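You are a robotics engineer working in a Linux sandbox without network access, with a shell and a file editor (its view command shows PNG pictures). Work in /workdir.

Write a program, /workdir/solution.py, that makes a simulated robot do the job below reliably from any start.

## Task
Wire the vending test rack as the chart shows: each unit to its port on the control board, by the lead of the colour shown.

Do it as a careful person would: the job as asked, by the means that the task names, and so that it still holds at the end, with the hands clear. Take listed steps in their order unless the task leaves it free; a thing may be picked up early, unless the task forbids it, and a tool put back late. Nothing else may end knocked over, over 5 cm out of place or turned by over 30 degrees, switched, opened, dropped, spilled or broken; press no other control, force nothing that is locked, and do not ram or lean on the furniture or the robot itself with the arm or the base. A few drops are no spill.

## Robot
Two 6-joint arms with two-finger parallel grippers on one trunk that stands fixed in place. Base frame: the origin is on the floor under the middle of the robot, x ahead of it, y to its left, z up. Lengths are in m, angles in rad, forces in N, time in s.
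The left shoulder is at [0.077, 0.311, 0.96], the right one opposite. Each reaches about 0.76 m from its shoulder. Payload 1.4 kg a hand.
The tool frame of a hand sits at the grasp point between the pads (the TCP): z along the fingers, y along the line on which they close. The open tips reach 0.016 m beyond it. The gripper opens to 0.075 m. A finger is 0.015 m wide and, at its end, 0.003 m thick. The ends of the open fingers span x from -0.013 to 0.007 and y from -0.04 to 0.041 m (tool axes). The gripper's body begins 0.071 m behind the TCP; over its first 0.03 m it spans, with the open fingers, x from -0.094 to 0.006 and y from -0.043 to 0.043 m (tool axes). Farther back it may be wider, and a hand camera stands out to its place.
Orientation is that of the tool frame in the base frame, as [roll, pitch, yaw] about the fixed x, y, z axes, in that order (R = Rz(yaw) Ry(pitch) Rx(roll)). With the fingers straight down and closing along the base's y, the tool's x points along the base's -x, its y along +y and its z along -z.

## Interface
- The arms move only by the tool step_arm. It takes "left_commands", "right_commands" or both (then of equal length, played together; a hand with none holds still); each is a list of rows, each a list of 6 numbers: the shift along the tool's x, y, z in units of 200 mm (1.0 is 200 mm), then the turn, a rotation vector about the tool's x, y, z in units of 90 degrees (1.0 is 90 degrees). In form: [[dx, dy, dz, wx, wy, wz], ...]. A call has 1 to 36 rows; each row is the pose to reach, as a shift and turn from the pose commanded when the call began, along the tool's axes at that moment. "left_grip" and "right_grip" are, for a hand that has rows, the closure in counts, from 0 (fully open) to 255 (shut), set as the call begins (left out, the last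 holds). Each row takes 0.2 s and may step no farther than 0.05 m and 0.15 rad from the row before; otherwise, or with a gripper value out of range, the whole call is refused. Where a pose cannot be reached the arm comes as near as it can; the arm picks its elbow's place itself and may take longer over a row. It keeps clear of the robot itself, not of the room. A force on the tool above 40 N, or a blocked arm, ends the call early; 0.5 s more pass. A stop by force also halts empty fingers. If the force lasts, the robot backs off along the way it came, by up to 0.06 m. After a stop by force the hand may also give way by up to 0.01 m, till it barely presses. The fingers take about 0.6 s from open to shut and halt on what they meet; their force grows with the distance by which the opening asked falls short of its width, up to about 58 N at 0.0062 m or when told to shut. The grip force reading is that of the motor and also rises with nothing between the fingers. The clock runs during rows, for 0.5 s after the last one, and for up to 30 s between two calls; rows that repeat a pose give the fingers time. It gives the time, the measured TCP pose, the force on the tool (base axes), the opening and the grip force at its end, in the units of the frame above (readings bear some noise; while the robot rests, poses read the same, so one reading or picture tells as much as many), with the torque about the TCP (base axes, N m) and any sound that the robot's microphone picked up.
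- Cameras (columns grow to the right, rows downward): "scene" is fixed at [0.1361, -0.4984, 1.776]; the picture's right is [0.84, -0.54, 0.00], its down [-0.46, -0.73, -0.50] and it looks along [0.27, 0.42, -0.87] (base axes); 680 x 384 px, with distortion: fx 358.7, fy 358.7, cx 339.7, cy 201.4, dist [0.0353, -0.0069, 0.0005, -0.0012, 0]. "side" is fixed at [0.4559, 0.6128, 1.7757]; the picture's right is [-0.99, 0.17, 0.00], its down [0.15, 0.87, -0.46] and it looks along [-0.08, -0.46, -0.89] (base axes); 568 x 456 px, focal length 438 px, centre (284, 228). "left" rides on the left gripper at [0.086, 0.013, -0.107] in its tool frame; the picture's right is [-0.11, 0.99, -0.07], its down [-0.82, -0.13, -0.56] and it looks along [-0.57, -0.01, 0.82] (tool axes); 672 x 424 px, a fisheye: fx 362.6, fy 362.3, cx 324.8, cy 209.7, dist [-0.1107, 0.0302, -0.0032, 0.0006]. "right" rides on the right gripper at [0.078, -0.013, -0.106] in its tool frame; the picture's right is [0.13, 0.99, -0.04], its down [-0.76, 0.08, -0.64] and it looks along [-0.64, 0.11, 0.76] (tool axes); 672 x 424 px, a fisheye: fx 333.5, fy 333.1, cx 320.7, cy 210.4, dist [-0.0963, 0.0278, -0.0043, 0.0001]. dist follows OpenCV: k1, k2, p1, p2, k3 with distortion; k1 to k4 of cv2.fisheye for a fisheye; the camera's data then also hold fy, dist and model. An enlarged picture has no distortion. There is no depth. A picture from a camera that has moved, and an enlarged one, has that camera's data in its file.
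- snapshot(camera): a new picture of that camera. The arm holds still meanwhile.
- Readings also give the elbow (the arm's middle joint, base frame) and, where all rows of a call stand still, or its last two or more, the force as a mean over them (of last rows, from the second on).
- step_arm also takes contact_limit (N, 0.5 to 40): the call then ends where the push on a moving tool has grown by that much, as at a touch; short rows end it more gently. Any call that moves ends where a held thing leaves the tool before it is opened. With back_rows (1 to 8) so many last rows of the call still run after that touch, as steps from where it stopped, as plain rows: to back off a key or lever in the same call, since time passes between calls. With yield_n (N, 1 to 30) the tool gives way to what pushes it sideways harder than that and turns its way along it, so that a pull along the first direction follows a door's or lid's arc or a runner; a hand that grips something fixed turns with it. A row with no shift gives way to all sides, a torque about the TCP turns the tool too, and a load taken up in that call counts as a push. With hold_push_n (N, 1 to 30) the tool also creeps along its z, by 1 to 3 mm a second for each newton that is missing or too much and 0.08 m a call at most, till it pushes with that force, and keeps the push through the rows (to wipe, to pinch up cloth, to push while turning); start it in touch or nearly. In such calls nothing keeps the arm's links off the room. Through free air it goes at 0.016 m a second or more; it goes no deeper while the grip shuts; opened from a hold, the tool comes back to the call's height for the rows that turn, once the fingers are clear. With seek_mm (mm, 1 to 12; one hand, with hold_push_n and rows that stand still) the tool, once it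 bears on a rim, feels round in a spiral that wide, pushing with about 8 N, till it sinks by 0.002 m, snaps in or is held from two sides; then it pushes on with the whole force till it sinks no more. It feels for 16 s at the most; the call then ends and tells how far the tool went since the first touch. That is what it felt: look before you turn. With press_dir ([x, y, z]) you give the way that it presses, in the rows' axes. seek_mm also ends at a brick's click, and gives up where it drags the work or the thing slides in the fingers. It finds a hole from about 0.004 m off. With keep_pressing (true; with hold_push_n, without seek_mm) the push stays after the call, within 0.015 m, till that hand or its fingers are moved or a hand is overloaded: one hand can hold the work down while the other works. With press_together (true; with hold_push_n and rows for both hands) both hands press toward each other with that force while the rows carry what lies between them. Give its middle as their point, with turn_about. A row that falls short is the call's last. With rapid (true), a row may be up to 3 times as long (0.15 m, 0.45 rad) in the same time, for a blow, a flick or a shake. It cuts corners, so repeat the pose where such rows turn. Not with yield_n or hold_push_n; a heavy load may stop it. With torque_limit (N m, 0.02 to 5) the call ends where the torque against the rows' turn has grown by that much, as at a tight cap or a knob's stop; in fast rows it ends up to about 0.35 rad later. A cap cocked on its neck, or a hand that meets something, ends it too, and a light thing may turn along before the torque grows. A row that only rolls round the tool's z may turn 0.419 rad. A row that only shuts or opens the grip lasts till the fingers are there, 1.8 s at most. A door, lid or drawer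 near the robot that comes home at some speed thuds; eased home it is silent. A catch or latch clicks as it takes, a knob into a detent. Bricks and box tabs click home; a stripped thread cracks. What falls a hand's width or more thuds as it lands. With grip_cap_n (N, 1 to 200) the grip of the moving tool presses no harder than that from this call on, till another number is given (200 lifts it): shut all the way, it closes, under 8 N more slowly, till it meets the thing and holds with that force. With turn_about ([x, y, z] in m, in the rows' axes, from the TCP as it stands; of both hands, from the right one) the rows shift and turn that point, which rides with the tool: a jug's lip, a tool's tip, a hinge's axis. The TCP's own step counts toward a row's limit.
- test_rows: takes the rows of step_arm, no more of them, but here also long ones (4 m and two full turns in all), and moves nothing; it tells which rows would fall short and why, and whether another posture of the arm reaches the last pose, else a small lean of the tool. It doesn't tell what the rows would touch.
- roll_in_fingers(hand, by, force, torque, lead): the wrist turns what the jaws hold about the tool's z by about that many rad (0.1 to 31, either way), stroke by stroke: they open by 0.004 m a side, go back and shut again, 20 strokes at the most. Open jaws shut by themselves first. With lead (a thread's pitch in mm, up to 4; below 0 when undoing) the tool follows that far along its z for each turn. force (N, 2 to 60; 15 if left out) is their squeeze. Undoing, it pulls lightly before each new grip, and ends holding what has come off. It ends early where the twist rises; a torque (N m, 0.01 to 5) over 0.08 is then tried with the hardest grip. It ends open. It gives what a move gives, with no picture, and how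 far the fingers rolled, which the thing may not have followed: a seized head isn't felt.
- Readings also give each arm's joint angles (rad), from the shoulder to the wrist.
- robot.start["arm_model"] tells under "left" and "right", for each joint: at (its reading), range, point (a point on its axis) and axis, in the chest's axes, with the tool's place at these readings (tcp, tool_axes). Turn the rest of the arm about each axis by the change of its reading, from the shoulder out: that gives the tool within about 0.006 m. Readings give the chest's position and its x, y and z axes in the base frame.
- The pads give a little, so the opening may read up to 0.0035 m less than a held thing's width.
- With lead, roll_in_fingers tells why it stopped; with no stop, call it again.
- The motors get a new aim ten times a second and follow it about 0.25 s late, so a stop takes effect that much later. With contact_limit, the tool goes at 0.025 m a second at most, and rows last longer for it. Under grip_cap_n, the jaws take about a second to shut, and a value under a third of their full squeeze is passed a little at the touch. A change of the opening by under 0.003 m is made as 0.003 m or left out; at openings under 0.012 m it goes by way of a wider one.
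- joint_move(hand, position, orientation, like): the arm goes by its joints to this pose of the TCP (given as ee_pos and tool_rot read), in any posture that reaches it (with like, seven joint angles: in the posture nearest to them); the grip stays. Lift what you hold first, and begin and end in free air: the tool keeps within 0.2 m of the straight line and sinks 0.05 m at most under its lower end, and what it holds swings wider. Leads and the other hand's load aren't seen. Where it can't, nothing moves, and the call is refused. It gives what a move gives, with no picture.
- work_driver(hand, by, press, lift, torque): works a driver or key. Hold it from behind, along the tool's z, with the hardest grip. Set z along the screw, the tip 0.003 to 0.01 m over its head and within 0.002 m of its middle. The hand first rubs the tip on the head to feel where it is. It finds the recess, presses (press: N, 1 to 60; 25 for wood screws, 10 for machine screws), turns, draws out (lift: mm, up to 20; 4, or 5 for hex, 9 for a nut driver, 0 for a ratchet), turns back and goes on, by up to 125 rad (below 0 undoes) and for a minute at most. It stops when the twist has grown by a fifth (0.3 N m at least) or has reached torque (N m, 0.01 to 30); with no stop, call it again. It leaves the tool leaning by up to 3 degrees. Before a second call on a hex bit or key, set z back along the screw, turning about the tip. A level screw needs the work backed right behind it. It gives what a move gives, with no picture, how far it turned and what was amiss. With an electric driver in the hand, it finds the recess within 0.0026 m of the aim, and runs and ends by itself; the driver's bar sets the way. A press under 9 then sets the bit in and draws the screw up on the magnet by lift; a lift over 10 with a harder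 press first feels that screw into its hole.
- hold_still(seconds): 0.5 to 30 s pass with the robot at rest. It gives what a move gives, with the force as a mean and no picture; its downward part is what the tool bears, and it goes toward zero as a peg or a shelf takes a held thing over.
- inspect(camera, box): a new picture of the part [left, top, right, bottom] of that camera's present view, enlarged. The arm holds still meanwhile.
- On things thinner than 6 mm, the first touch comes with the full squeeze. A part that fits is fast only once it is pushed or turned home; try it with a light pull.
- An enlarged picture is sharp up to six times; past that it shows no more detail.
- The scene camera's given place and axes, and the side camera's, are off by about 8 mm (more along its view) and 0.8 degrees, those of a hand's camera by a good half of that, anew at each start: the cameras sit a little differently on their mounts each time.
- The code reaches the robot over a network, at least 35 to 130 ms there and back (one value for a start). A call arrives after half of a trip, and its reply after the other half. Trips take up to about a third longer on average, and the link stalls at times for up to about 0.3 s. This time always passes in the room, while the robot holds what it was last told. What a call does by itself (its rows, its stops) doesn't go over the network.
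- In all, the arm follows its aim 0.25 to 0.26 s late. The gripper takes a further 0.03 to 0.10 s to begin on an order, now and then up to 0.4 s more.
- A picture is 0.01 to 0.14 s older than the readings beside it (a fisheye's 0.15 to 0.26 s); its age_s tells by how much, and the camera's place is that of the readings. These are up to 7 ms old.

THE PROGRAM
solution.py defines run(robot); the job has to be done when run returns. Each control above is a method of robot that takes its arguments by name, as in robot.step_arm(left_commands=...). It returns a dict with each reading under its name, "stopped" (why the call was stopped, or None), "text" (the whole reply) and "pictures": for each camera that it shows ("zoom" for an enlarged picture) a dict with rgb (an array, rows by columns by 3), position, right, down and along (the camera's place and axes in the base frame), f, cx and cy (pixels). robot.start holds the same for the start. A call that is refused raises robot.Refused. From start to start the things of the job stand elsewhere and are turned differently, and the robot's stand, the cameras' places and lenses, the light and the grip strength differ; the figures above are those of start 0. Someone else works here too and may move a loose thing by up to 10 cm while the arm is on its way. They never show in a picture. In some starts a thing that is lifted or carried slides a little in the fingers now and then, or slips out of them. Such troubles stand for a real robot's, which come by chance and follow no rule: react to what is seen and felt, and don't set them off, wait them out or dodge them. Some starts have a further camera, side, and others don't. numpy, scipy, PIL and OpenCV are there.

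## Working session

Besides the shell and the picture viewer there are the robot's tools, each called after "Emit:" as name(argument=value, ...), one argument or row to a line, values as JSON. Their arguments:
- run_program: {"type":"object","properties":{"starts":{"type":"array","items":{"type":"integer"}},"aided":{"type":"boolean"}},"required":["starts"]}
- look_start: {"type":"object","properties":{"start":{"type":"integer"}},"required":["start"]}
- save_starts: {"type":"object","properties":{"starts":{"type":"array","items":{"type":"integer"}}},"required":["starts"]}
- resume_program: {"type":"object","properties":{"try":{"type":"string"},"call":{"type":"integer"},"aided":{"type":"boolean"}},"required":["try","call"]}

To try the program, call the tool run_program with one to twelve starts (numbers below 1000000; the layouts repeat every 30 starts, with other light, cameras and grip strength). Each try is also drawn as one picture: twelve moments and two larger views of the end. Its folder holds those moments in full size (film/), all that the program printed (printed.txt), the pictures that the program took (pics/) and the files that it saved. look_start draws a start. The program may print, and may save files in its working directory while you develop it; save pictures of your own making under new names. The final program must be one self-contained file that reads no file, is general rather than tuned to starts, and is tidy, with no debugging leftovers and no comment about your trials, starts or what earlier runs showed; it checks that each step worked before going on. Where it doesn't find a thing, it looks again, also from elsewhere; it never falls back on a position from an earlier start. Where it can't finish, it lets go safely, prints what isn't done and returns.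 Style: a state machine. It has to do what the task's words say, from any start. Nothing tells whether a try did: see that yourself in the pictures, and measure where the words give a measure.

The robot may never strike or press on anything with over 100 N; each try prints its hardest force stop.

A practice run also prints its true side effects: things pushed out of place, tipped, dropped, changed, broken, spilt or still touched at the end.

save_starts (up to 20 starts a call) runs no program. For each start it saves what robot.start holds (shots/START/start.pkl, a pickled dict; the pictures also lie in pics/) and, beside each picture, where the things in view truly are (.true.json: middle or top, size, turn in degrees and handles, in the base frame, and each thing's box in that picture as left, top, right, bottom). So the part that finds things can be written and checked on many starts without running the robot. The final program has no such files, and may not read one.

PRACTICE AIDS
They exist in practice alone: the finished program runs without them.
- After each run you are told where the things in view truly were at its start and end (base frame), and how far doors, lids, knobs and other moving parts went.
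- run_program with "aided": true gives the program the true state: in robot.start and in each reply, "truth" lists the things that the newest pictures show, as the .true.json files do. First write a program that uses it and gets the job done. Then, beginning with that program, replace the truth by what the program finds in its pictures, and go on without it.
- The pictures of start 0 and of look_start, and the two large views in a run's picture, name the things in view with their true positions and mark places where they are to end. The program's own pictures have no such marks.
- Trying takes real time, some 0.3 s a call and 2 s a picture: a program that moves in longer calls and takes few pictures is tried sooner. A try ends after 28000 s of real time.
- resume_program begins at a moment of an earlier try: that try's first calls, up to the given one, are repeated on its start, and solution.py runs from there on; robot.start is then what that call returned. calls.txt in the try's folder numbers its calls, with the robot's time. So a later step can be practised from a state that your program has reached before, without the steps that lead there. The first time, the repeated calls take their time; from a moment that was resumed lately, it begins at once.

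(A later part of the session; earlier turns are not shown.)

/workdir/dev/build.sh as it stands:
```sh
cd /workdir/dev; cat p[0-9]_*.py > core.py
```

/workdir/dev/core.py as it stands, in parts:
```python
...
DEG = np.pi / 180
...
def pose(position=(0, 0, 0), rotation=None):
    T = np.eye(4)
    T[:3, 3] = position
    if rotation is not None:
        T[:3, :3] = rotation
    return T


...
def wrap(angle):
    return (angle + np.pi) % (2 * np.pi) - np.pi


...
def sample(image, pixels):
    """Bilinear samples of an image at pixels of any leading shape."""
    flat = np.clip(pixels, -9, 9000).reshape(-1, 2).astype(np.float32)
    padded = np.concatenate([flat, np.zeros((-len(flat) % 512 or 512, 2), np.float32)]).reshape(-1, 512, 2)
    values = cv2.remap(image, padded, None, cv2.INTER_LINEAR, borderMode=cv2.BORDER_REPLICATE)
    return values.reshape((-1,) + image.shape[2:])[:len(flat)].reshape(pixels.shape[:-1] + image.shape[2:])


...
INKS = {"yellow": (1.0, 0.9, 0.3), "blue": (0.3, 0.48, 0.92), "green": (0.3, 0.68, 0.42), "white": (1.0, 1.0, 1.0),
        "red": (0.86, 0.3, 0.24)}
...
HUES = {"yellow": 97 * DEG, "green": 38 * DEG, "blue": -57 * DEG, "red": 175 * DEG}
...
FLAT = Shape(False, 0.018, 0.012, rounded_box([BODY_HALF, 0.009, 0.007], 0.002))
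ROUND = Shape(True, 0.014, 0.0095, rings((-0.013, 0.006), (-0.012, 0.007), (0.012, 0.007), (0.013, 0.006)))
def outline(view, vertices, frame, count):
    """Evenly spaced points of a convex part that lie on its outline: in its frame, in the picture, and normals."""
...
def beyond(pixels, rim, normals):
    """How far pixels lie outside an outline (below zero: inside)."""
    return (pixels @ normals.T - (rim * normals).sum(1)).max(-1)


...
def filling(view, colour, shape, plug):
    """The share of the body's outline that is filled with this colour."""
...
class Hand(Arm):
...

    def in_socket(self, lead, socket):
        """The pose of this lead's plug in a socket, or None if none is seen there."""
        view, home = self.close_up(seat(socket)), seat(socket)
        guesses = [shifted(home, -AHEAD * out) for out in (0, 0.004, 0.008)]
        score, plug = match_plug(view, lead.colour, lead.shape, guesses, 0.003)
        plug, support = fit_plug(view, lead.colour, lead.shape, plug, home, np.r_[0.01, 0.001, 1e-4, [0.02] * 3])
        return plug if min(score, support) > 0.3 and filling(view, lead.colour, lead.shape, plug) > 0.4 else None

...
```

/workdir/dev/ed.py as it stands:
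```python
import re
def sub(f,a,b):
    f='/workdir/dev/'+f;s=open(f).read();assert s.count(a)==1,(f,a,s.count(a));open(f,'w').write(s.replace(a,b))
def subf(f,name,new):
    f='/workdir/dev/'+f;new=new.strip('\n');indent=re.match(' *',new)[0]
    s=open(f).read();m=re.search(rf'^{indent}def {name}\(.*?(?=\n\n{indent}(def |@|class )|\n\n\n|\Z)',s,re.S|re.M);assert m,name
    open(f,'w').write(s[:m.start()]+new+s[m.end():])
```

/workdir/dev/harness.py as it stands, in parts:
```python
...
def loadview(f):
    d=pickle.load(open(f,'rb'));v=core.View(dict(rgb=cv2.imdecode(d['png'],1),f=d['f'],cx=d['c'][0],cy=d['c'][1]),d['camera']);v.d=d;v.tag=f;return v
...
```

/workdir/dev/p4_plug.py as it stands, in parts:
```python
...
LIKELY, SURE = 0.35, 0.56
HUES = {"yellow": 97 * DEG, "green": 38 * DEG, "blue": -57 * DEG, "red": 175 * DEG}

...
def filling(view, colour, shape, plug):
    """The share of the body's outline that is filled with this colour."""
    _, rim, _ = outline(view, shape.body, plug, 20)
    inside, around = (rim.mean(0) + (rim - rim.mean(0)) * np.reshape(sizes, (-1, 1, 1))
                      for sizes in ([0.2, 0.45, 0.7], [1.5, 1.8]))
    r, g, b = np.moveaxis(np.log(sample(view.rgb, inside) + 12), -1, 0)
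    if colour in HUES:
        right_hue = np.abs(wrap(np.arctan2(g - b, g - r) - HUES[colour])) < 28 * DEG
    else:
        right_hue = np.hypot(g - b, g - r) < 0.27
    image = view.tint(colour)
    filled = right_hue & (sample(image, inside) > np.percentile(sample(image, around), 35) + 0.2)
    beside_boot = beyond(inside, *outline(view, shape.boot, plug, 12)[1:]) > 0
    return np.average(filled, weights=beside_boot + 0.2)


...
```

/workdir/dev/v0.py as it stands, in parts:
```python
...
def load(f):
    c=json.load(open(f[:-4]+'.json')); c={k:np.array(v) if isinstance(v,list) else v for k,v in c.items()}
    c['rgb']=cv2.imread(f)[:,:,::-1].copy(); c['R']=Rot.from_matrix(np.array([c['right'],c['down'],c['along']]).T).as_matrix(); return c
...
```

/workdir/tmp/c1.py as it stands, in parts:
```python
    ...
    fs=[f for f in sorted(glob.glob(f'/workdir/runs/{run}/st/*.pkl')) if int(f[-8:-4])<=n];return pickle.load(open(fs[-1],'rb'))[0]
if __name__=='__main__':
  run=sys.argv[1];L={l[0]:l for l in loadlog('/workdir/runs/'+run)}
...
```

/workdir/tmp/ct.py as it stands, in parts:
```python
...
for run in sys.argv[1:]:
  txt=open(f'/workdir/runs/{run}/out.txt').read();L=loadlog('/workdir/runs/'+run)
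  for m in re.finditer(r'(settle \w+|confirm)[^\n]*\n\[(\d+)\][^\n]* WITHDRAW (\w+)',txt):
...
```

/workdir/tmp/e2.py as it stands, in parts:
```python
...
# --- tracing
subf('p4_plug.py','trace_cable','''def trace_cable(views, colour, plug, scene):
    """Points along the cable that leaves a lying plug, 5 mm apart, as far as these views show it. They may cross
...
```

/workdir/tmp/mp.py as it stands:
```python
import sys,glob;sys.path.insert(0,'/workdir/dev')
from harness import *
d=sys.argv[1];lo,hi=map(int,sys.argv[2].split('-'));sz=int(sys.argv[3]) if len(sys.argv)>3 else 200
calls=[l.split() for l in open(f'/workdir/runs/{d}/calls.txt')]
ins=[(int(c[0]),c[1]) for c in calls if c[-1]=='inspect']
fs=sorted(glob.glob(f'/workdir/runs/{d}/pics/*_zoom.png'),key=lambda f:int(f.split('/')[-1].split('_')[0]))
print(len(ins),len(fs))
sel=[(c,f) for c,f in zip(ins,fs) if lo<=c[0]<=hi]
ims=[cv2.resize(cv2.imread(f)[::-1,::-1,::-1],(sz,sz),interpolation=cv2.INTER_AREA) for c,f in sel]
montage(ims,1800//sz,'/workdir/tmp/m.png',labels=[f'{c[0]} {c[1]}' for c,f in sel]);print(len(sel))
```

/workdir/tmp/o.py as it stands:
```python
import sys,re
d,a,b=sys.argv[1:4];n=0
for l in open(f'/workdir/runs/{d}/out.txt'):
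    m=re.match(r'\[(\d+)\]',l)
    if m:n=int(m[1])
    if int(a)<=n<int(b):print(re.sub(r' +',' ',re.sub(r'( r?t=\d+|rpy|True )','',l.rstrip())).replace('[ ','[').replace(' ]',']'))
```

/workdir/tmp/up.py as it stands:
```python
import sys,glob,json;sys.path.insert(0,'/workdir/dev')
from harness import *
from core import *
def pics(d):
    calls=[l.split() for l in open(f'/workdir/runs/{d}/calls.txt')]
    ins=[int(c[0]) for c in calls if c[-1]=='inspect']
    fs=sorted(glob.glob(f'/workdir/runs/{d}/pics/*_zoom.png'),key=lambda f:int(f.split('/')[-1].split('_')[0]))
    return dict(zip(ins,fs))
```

```bash
cd /workdir/tmp && cat > hue.py <<'E'
from up import *
import re
SH=dict(yellow=FLAT,blue=FLAT,green=FLAT,white=ROUND,red=ROUND)
def P(s):
    x=list(map(float,re.findall(r'-?\d+\.?\d*',s)))
    return pose(np.array(x[:3])/1e3,Rotation.from_euler('xyz',np.radians(x[3:6])).as_matrix()),x[6:]
def items(d):
    fs={k:sorted(glob.glob(f'{d}/v/*_{k}.pkl')) for k in('confirm','in_socket')};i=dict.fromkeys(fs,0);col=None
    for l in open(d+'/out.txt'):
        w=l.split()
        if l.startswith('[') and len(w)>4: col=w[4];st=w[3]
        elif w and w[0] in fs and i[w[0]]<len(fs[w[0]]):
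            f=fs[w[0]][i[w[0]]];i[w[0]]+=1
            if 'None' not in l: yield (col,st,w[0],f,*P(l.replace('in_socket','')))
if __name__=='__main__':
    seen=set();out=[]
    for d in sorted(glob.glob('/workdir/runs/0[3-6]*'),reverse=True):
        s=d.split('_')[-1]
        if s in seen or not os.path.exists(d+'/out.txt') or len(glob.glob(d+'/v/*in_socket*'))<8: continue
        seen.add(s);n={}
        for col,st,k,f,T,x in items(d):
            if col not in SH or k=='confirm' and (st!='PICK' or x[0]<.5): continue
            n[col,k]=n.get((col,k),0)+1
            if n[col,k]>(4 if k=='confirm' else 2):continue
            v=loadview(f);_,rim,_=outline(v,SH[col].body,T,20)
            inside,around=(rim.mean(0)+(rim-rim.mean(0))*np.reshape(z,(-1,1,1)) for z in([.2,.45,.7],[1.5,1.8]))
            bb=beyond(inside,*outline(v,SH[col].boot,T,12)[1:])>0
            out.append((s,col,k,f,T,sample(v.rgb,inside)[bb],sample(v.rgb,around).reshape(-1,3),filling(v,col,SH[col],T)))
    pickle.dump(out,open('hue.pkl','wb'));print(len(seen),len(out))
E
time python3 hue.py; cat > e.py <<'E'
from up import *
out=pickle.load(open('hue.pkl','rb'))
for col in INKS:
  for k in('confirm','in_socket'):
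    o=[x for x in out if x[1]==col and x[2]==k and len(x[5])]
    print(col,k,len(o),'fill',np.percentile([x[7] for x in o],[0,2,10,50]).round(2))
    for name,F in(('log',lambda x:np.log(x+12)),('l60',lambda x:np.log(x+60)),('lin',lambda x:x/(x.max(1,keepdims=True)+12))):
        H=[];S=[]
        for x in o:
            r,g,b=F(x[5]).T;h=np.degrees(wrap(np.arctan2(g-b,g-r)-HUES.get(col,0))+HUES.get(col,0));H.append(np.percentile(h,[20,50,80]));S.append(np.percentile(np.hypot(g-b,g-r),[20,50,80]))
        H=np.array(H);S=np.array(S)
        print('    ',name,'hue lo',np.percentile(H[:,0],[0,2]).round(),'med',np.median(H[:,1]).round(),'hi',np.percentile(H[:,2],[98,100]).round(),' sat lo',np.percentile(S[:,0],[0,2]).round(2),'hi',np.percentile(S[:,2],[98,100]).round(2))
o=[x for x in out if x[2]=='confirm']
for name,F in(('log',lambda x:np.log(x+12)),('lin',lambda x:x/(x.max(1,keepdims=True)+12))):
    r,g,b=F(np.array([np.median(x[6],0) for x in o])).T
    print('table',name,np.percentile(np.degrees(np.arctan2(g-b,g-r))%360,[0,2,50,98,100]).round(),np.percentile(np.hypot(g-b,g-r),[0,2,50,98,100]).round(2))
E
python3 e.py
```

```text
86 2538
yellow confirm 342 fill [0.74 0.89 0.94 0.97]
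     log hue lo [45. 90.] med 97.0 hi [113. 124.]  sat lo [0.03 0.22] hi [2.73 2.98]
     l60 hue lo [45. 90.] med 99.0 hi [114. 125.]  sat lo [0.03 0.18] hi [1.39 1.58]
     lin hue lo [45. 90.] med 105.0 hi [123. 129.]  sat lo [0.03 0.2 ] hi [0.84 0.9 ]
yellow in_socket 170 fill [0.97 0.98 0.98 0.99]
     log hue lo [85. 86.] med 95.0 hi [106. 108.]  sat lo [0.19 0.27] hi [2.31 2.67]
     l60 hue lo [85. 86.] med 95.0 hi [108. 109.]  sat lo [0.16 0.22] hi [1.3  1.45]
     lin hue lo [84. 85.] med 98.0 hi [114. 115.]  sat lo [0.17 0.23] hi [0.81 0.9 ]
blue confirm 344 fill [0.89 0.93 0.94 0.97]
     log hue lo [-73. -66.] med -49.0 hi [-34. -31.]  sat lo [0.35 0.4 ] hi [0.99 1.06]
     l60 hue lo [-73. -68.] med -53.0 hi [-37. -34.]  sat lo [0.28 0.31] hi [0.67 0.72]
     lin hue lo [-77. -74.] med -62.0 hi [-47. -41.]  sat lo [0.28 0.32] hi [0.56 0.57]
blue in_socket 170 fill [0.89 0.95 0.98 0.99]
     log hue lo [-65. -61.] med -44.0 hi [-31. -31.]  sat lo [0.38 0.48] hi [0.87 0.93]
     l60 hue lo [-66. -64.] med -48.0 hi [-34. -33.]  sat lo [0.31 0.37] hi [0.63 0.67]
     lin hue lo [-70. -70.] med -58.0 hi [-43. -41.]  sat lo [0.3  0.36] hi [0.52 0.53]
green confirm 344 fill [0.93 0.93 0.94 0.97]
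     log hue lo [23. 24.] med 34.0 hi [48. 52.]  sat lo [0.47 0.64] hi [1.43 1.58]
     l60 hue lo [25. 26.] med 35.0 hi [48. 51.]  sat lo [0.37 0.46] hi [0.97 1.06]
     lin hue lo [28. 30.] med 37.0 hi [47. 49.]  sat lo [0.4  0.51] hi [0.88 0.94]
green in_socket 172 fill [0.98 0.98 0.98 0.99]
     log hue lo [23. 24.] med 32.0 hi [44. 48.]  sat lo [0.71 0.75] hi [1.33 1.39]
     l60 hue lo [24. 25.] med 33.0 hi [44. 48.]  sat lo [0.53 0.54] hi [0.93 0.98]
     lin hue lo [28. 29.] med 36.0 hi [44. 47.]  sat lo [0.55 0.57] hi [0.84 0.87]
white confirm 326 fill [0.74 0.84 0.91 0.97]
     log hue lo [-178. -174.] med 102.0 hi [176. 177.]  sat lo [0. 0.] hi [0.19 0.27]
     l60 hue lo [-178. -174.] med 102.0 hi [176. 177.]  sat lo [0. 0.] hi [0.16 0.21]
     lin hue lo [-178. -174.] med 103.0 hi [176. 177.]  sat lo [0. 0.] hi [0.17 0.22]
white in_socket 168 fill [0.98 0.98 0.98 0.99]
     log hue lo [-178. -176.] med 85.0 hi [175. 177.]  sat lo [0. 0.] hi [0.15 0.23]
     l60 hue lo [-178. -176.] med 85.0 hi [175. 177.]  sat lo [0. 0.] hi [0.12 0.19]
     lin hue lo [-178. -176.] med 85.0 hi [176. 177.]  sat lo [0. 0.] hi [0.14 0.2 ]
red confirm 332 fill [0.7  0.77 0.88 0.95]
     log hue lo [143. 148.] med 171.0 hi [190. 192.]  sat lo [0.38 0.48] hi [1.72 1.83]
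     l60 hue lo [155. 157.] med 173.0 hi [189. 192.]  sat lo [0.31 0.39] hi [1.06 1.09]
     lin hue lo [165. 165.] med 175.0 hi [187. 190.]  sat lo [0.31 0.38] hi [0.8  0.82]
red in_socket 170 fill [0.5  0.87 0.98 0.99]
     log hue lo [144. 148.] med 170.0 hi [188. 190.]  sat lo [0.6  0.68] hi [1.45 1.64]
     l60 hue lo [153. 156.] med 172.0 hi [187. 189.]  sat lo [0.48 0.52] hi [0.98 1.08]
     lin hue lo [164. 165.] med 175.0 hi [185. 187.]  sat lo [0.45 0.48] hi [0.74 0.76]
table log [101. 110. 149. 185. 205.] [0.1  0.21 0.47 0.9  1.61]
table lin [104. 120. 157. 184. 204.] [0.1  0.19 0.36 0.5  0.62]
real	0m44.150s
user	0m30.829s
sys	0m4.700s
```

```bash
cd /workdir/dev && python3 - <<'E'
from ed import *
sub('p4_plug.py','HUES = {"yellow": 97 * DEG, "green": 38 * DEG, "blue": -57 * DEG, "red": 175 * DEG}','HUES = {"yellow": 105 * DEG, "green": 38 * DEG, "blue": -60 * DEG, "red": 182 * DEG}')
sub('p4_plug.py','''    r, g, b = np.moveaxis(np.log(sample(view.rgb, inside) + 12), -1, 0)
    if colour in HUES:''','''    r, g, b = np.moveaxis(sample(view.rgb, inside) + 12, -1, 0)
    if colour in HUES:''')
sub('p4_plug.py','np.hypot(g - b, g - r) < 0.27','np.hypot(g - b, g - r) < 0.28 * g')
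E
sh build.sh; cd ..; awk '$1%100==0' runs/069_start366/calls.txt; python3 tmp/mp.py 069_start366 520-800 164
```

```text
100 120.0 s inspect
200 232.8 s inspect
300 355.3 s step_arm
400 485.1 s step_arm
500 604.8 s step_arm
600 726.1 s inspect
700 851.8 s step_arm
800 980.5 s inspect
900 1095.8 s inspect
281 281
54
```

View /workdir/tmp/m.png

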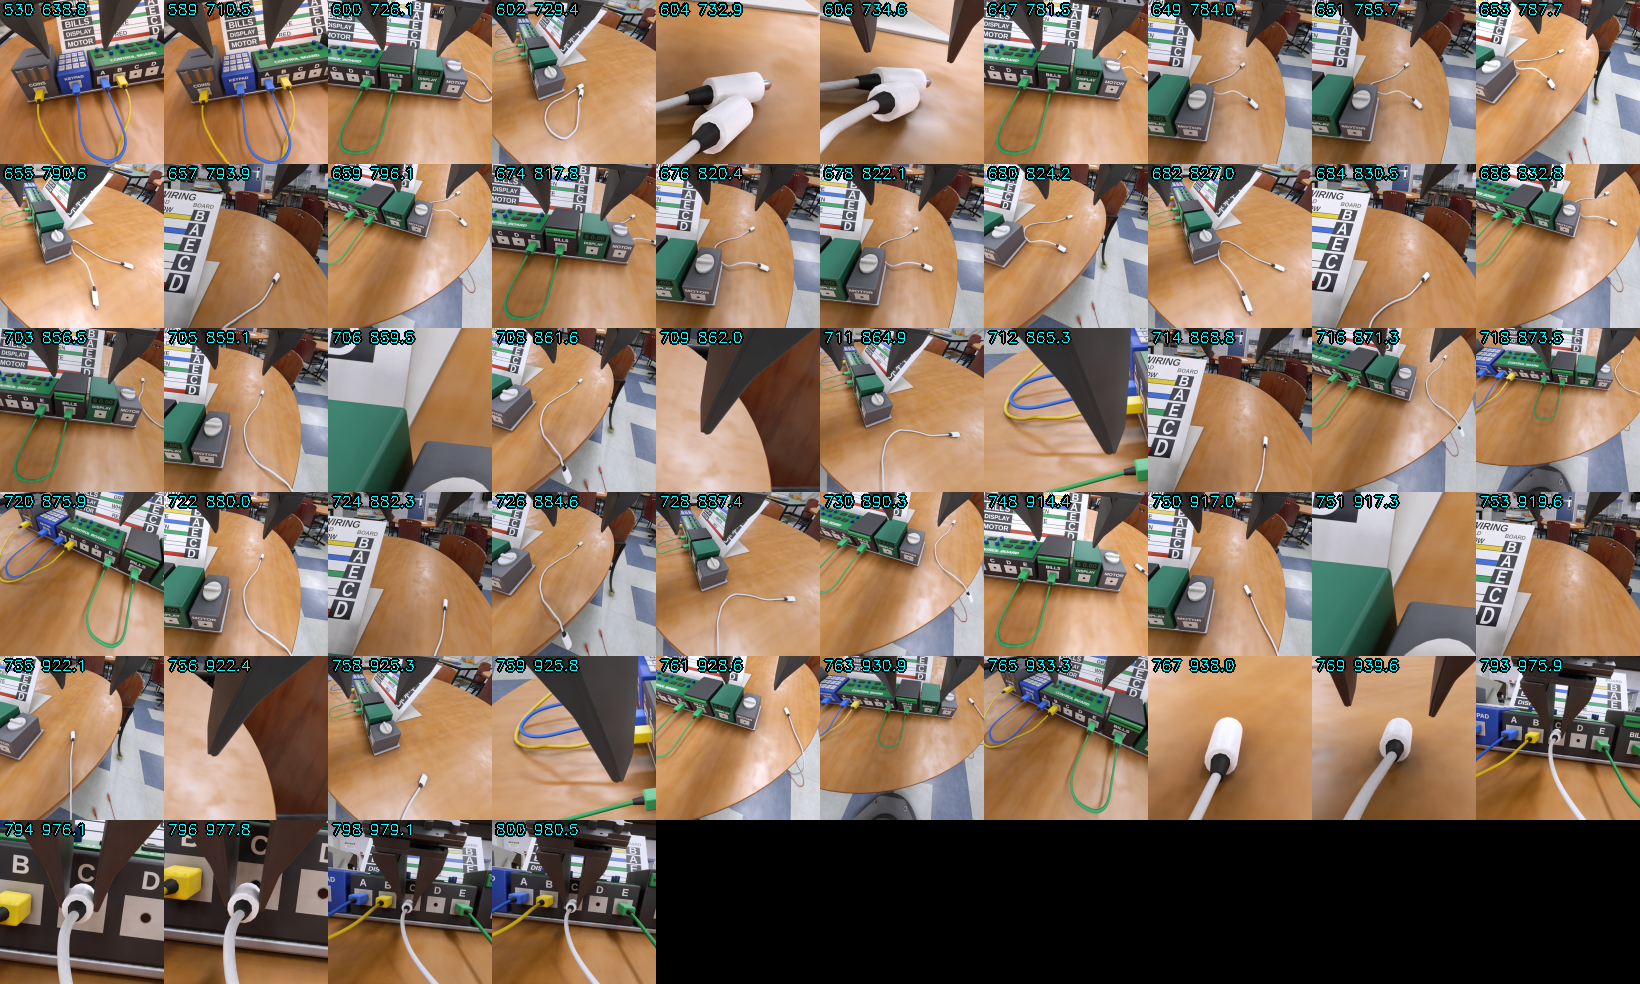

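```bash
cd /workdir; python3 tmp/mp.py 069_start366 300-602 225; awk '$1>=470 && $1<=600 {printf "%s:%s%s ", $1,$2,substr($4,1,1)}' runs/069_start366/calls.txt
```

```text
281 281
50
470:569.8i 471:572.5s 472:572.7i 473:576.5s 474:576.6i 475:578.0s 476:578.1i 477:579.4s 478:580.9s 479:582.4s 480:583.2s 481:584.1s 482:585.0s 483:585.9s 484:586.8s 485:587.6s 486:587.8i 487:591.8s 488:593.8s 489:594.9s 490:595.7s 491:596.6s 492:597.5s 493:598.3s 494:599.3s 495:600.2s 496:601.0s 497:601.9s 498:603.0s 499:603.9s 500:604.8s 501:605.6s 502:606.5s 503:607.4s 504:608.2s 505:609.2s 506:610.3s 507:611.2s 508:612.1s 509:613.0s 510:614.0s 511:614.9s 512:615.7s 513:616.6s 514:617.5s 515:618.3s 516:619.2s 517:620.1s 518:621.0s 519:621.9s 520:622.8s 521:624.1s 522:625.2s 523:626.3s 524:627.6s 525:628.6s 526:629.7s 527:634.1s 528:635.4s 529:638.7s 530:638.8i 531:641.7s 532:643.1s 533:644.6s 534:650.2s 535:651.5s 536:652.5s 537:654.1s 538:655.0s 539:655.9s 540:656.8s 541:657.7s 542:658.5s 543:659.4s 544:660.5s 545:661.6s 546:662.7s 547:663.7s 548:667.5s 549:669.7s 550:670.8s 551:671.8s 552:672.6s 553:673.5s 554:674.4s 555:675.3s 556:676.1s 557:677.0s 558:677.9s 559:678.7s 560:679.8s 561:680.7s 562:681.5s 563:682.4s 564:683.4s 565:684.2s 566:685.1s 567:686.0s 568:686.9s 569:687.8s 570:688.6s 571:689.5s 572:690.4s 573:691.2s 574:692.1s 575:693.0s 576:693.9s 577:694.8s 578:695.6s 579:696.5s 580:697.4s 581:698.3s 582:699.2s 583:700.1s 584:701.0s 585:701.9s 586:706.2s 587:707.5s 588:710.4s 589:710.5i 590:713.4s 591:714.5s 592:715.6s 593:716.7s 594:717.8s 595:718.8s 596:719.9s 597:721.3s 598:723.0s 599:726.0s 600:726.1i 
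```

View /workdir/tmp/m.png

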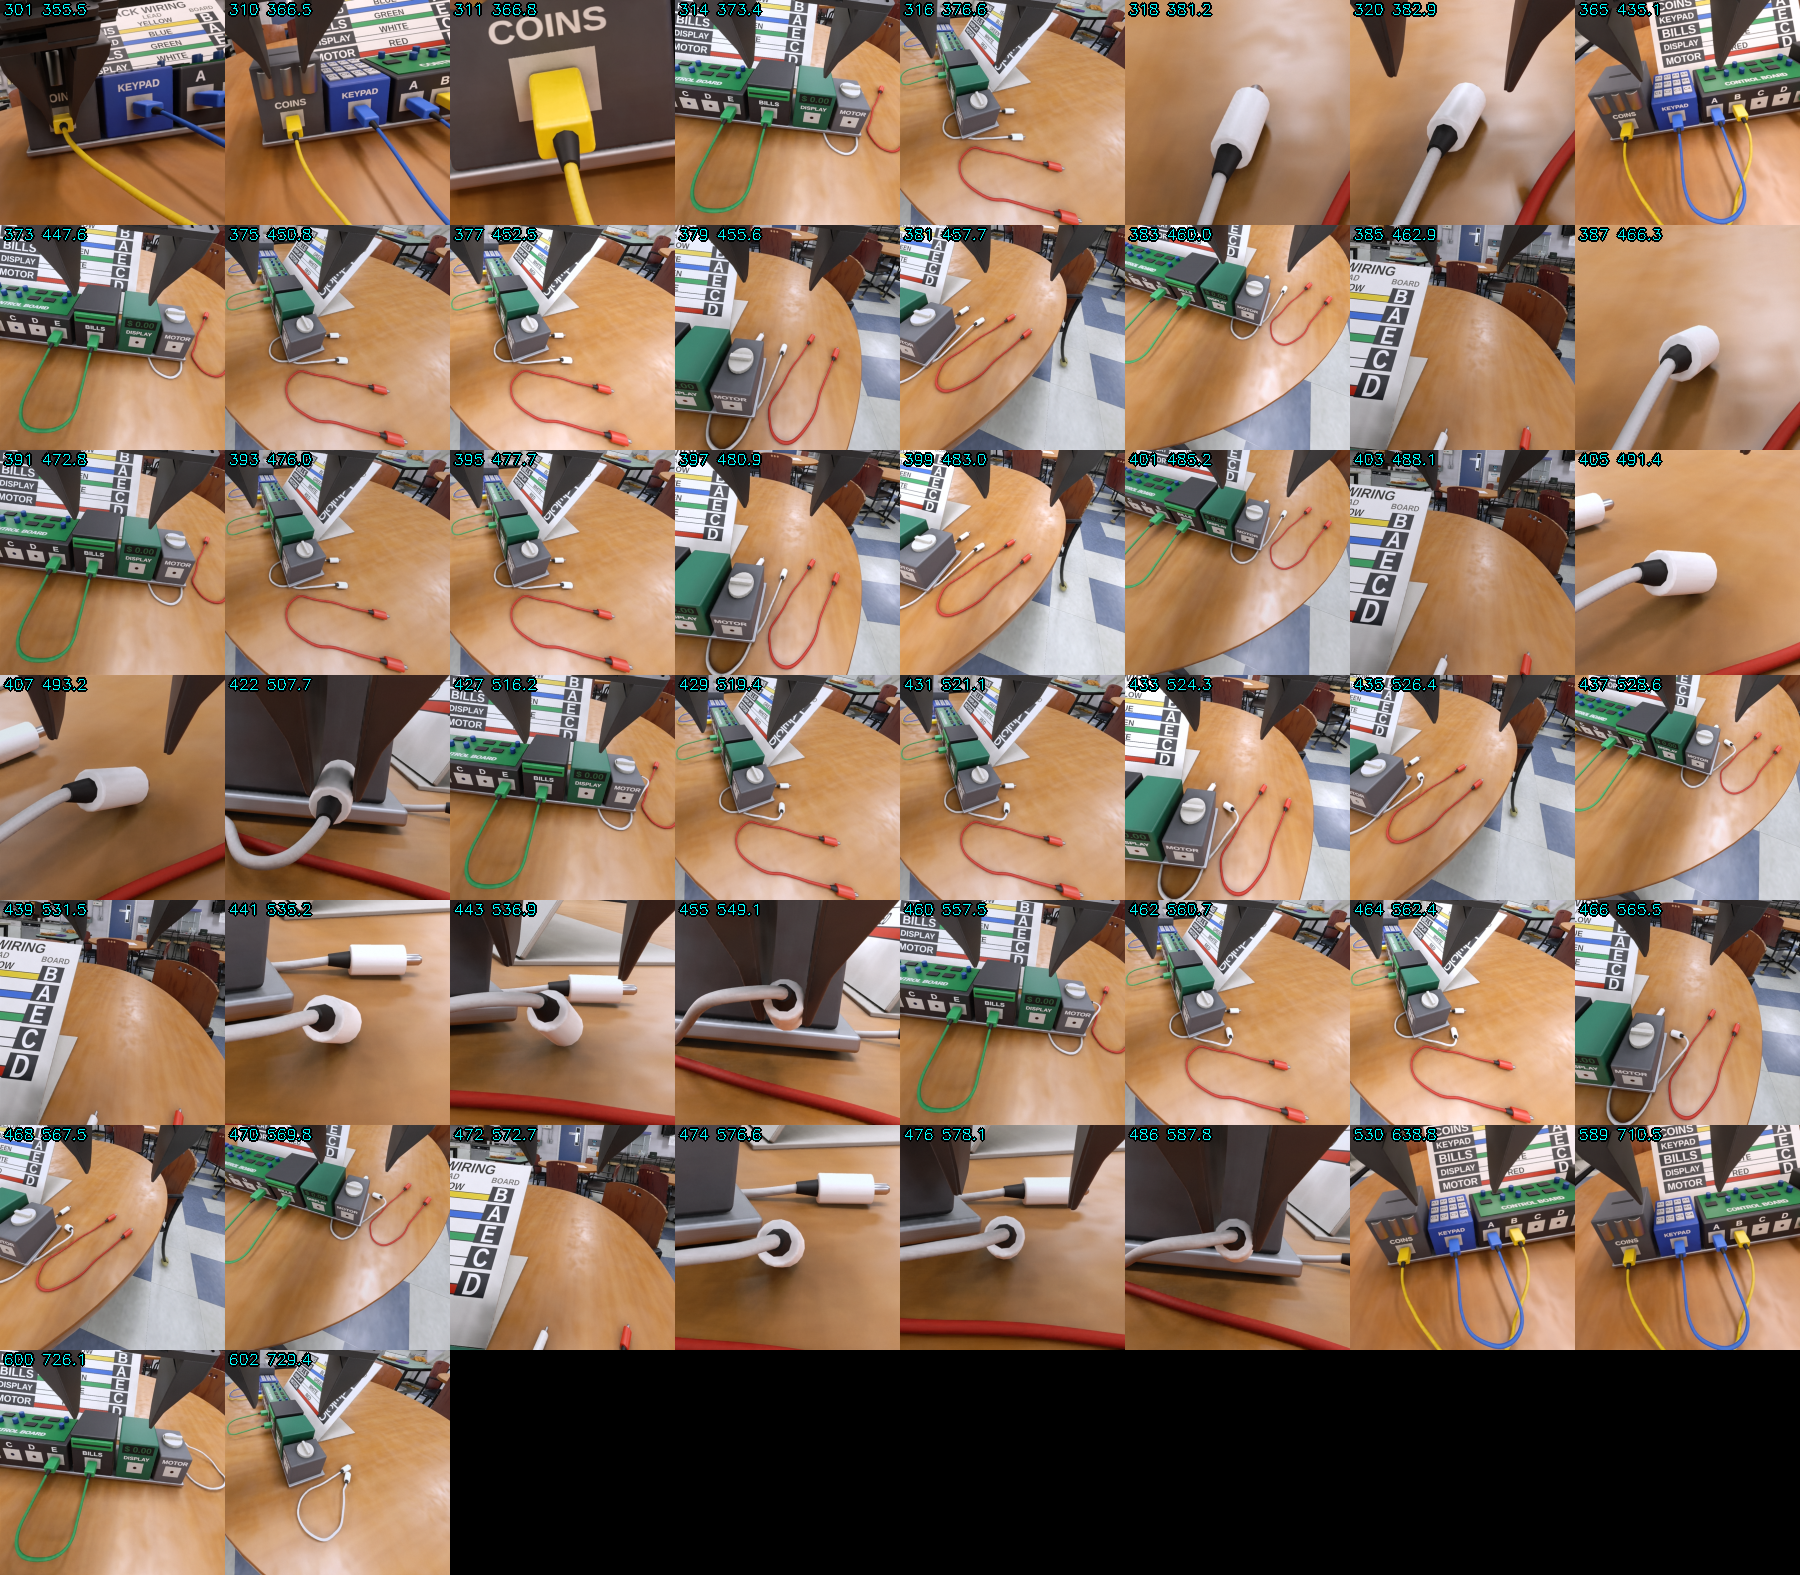

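```bash
cd /workdir; for r in 065_start36 065_start306 066_start6 066_start306 066_start126 066_start66 067_start6 067_start126 067_start306 067_start66; do echo -n "$r "; grep -m1 "PLAN red" runs/$r/out.txt | sed -E 's/rpy//g; s/ +/ /g'| cut -c1-160; done; python3 tmp/o.py 066_start66 673 741 | cut -c1-140 | head -60
```

```text
065_start36 [612] t=708 rt=1133 PLAN red DISPLAY ([ 149. -453. 7.] [ 0. 0. -48.], [ 123. -504. 7.] [ 0. 0. -31.])
065_start306 [823] t=930 rt=1473 PLAN red DISPLAY ([ 158. -423. 7.] [ 0. 0. -19.], [ 114. -489. 7.] [ 0. 0. -14.])
066_start6 [759] t=899 rt=1482 PLAN red DISPLAY ([ 183.8 -420.6 7. ] [ 0. 0. -32.], [ 149.9 -482.8 7. ] [ 0. 0. -30.])
066_start306 [650] t=717 rt=1226 PLAN red DISPLAY ([ 182. -347. 7.] [ 0. 0. -15.], [ 125. -487. 7.] [ 0. 0. -34.])
066_start126 [862] t=954 rt=1699 PLAN red C ([ 54.6 -454. 7. ] [ 0. 0. -58.], [ 13. -495.8 7. ] [ 0. 0. -39.])
066_start66 [1147] t=1195 rt=2040 PLAN red None ([-160.6 -467.9 7. ] [ 0. 0. -67.], [-179.2 -470.9 7. ] [ 0. 0. -48.])
067_start6 [598] t=712 rt=1137 PLAN red DISPLAY ([ 163.6 -437.1 7. ] [ 0. 0. -43.], [ 139.5 -488.5 7. ] [ 0. 0. -30.])
067_start126 [648] t=732 rt=1219 PLAN red DISPLAY ([ 194.1 -430.2 7. ] [ 0. 0. -31.], [ 159.8 -450.4 7. ] [ 0. 0. -28.])
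067_start306 [595] t=666 rt=1090 PLAN red DISPLAY ([ 177.4 -424.8 7. ] [ 0. 0. -40.], [ 150.9 -451.3 7. ] [ 0. 0. -30.])
067_start66 [1098] t=1238 rt=1967 PLAN red None ([ 62.2 -462. 7. ] [ 0. 0. -41.], [ 77.6 -489.2 7. ] [ 0. 0. -22.])
[673] DRAG white None ([146. -287. 8.] [0. 0. -18.], [65. -326. 8.] [0. -1. 81.])
 settle [-1.7 -0.7 0.]
 pull [14. -392. 39.]
[689] UNPROP white None
 pull [83. -421. 28.]
 tip_rack 9.0 [97. 251. 126.4] lag 0.051 [15. -3. 1.] 0.0121
 tip_rack 10.0 [96.1 250.6 126.1] lag 0.056 [11. 1. 1.] 0.0121
 tip_rack 11.0 [94.4 251.3 127.8] lag 0.061 [16. -2. 3.] 0.0121
 tip_rack 12.0 [93. 251. 128.3] lag 0.064 [10. 0. 1.] 0.0122
 tip_rack 13.0 [91.3 251.3 129.5] lag 0.068 [12. -0. 2.] 0.0122
 tip_rack 14.0 [88.8 250.6 130.8] lag 0.072 [14. -2. 2.] 0.0122
 tip_rack 14.0 [87.4 250.8 131.3] lag 0.070 [12. -1. 2.] 0.0122
 tip_rack 15.0 [85.6 251. 132.7] lag 0.073 [14. -2. 2.] 0.0122
 tip_rack 16.0 [82.1 250.3 134.4] lag 0.075 [11. -1. 3.] 0.0121
 tip_rack 16.0 [79.6 251. 136.4] lag 0.071 [10. -1. 2.] 0.0121
 tip_rack 16.0 [77.3 250.5 137.2] lag 0.069 [11. -1. 3.] 0.0121
 tip_rack 16.0 [73.9 251.2 139.2] lag 0.065 [13. -1. 1.] 0.0121
 tip_rack 16.0 [71.7 249.6 140.5] lag 0.062 [16. -2. 1.] 0.0121
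 tip_rack 16.0 [70.1 250.3 140.6] lag 0.061 [3. 1. 2.] 0.0122
 tip_rack 17.0 [68.6 249.8 141.3] lag 0.063 [10. -1. 2.] 0.0122
 tip_rack 18.0 [65.8 249.3 142.] lag 0.064 [3. 1. 1.] 0.0122
 tip_rack 18.0 [64.9 250.4 143.] lag 0.063 [11. -2. 3.] 0.0121
 tip_rack 19.0 [61.8 248.5 143.7] lag 0.064 [0. 2. 2.] 0.0122
 tip_rack 19.0 [61. 250.7 144.9] lag 0.062 [17. -3. 2.] 0.0122
 tip_rack 20.0 [59.8 250.1 144.6] lag 0.064 [5. -1. 3.] 0.0122
 tip_rack 21.0 [59.3 249.4 145.1] lag 0.062 [7. -0. 3.] 0.0121
 pull [90. -550. 34.]
 sight_rack False W [527.9 36.3 737.7] [-0. 0.1 -0.1]
 sight_rack W [558. 30.6 733.4] [-0. 0.2 6.4]
[733] SET_ASIDE white None
 pull [17. -391. 21.]
```

```bash
cd /workdir; cat > solution.py <<'E'
def run(robot):
    robot.snapshot(camera='right')
E
python3 tmp/mp.py 069_start368 195-560 164
```

```text
306 306
90
```

View /workdir/tmp/m.png

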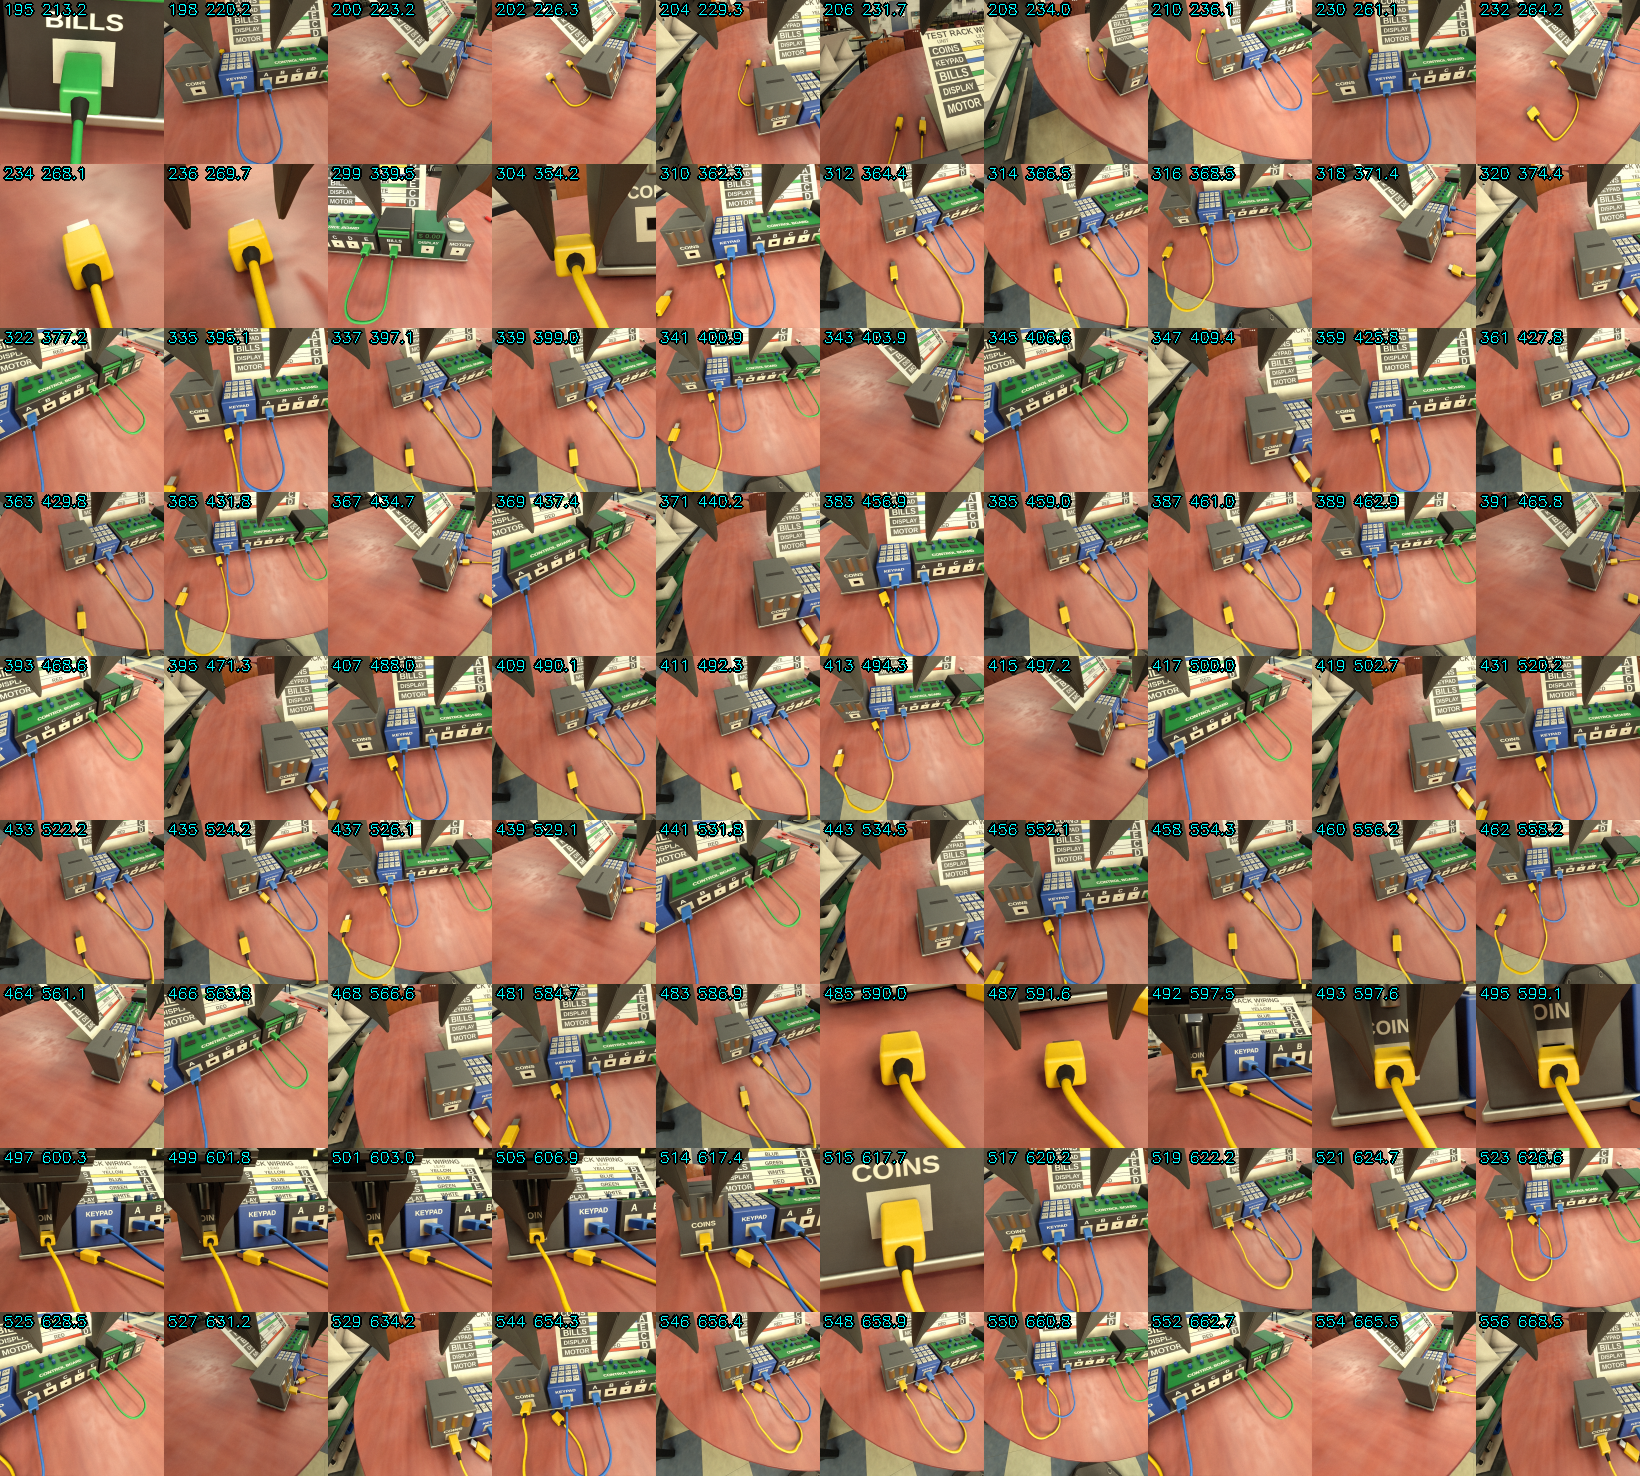

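Emit:
resume_program(
  try="069_start366",
  call=547,
  aided=true,
)

```text
start 366: the program ran to its end; ended at 664 s after 1 calls; force stops 0; side effects: vr white lead is still touched; picture: runs/070_start366/film.png
truly, at the start (base frame, m): yellow lead middle [0.66, 0.441, 0.742]; yellow plug middle [0.768, 0.442, 0.747], turned -109.0 degrees; yellow plug middle [0.745, 0.375, 0.747], turned -109.0 degrees; blue lead middle [0.393, 0.116, 0.743]; blue plug middle [0.471, 0.156, 0.747], turned -86.0 degrees; blue plug middle [0.476, 0.087, 0.747], turned -86.0 degrees; green lead middle [0.388, -0.105, 0.743]; green plug middle [0.472, -0.077, 0.747], turned -94.0 degrees; green plug middle [0.467, -0.147, 0.747], turned -94.0 degrees; white lead middle [0.563, -0.254, 0.742]; white plug middle [0.653, -0.323, 0.747], turned -109.0 degrees; red lead middle [0.577, -0.366, 0.742]; red plug middle [0.693, -0.399, 0.747], turned -123.0 degrees; red plug middle [0.656, -0.458, 0.747], turned -123.0 degrees
truly, at the end (base frame, m): yellow lead middle [0.432, 0.199, 0.763]; yellow plug middle [0.52, 0.298, 0.785], turned -88.0 degrees; yellow plug middle [0.517, 0.098, 0.788], turned -93.0 degrees; blue lead middle [0.438, 0.174, 0.777]; blue plug middle [0.519, 0.208, 0.786], turned -90.0 degrees; blue plug middle [0.517, 0.138, 0.788], turned -90.0 degrees; green lead middle [0.436, -0.06, 0.781]; green plug middle [0.516, -0.025, 0.791], turned -91.0 degrees; green plug middle [0.516, -0.095, 0.792], turned -90.0 degrees; white lead middle [0.601, -0.338, 0.747]; white plug middle [0.593, -0.296, 0.747], turned -6.0 degrees; red lead middle [0.575, -0.374, 0.742]; red plug middle [0.693, -0.398, 0.747], turned -123.0 degrees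; red plug middle [0.66, -0.46, 0.747], turned -119.0 degrees; vending test rack middle [0.579, 0.031, 0.807], turned -91.0 degrees
```

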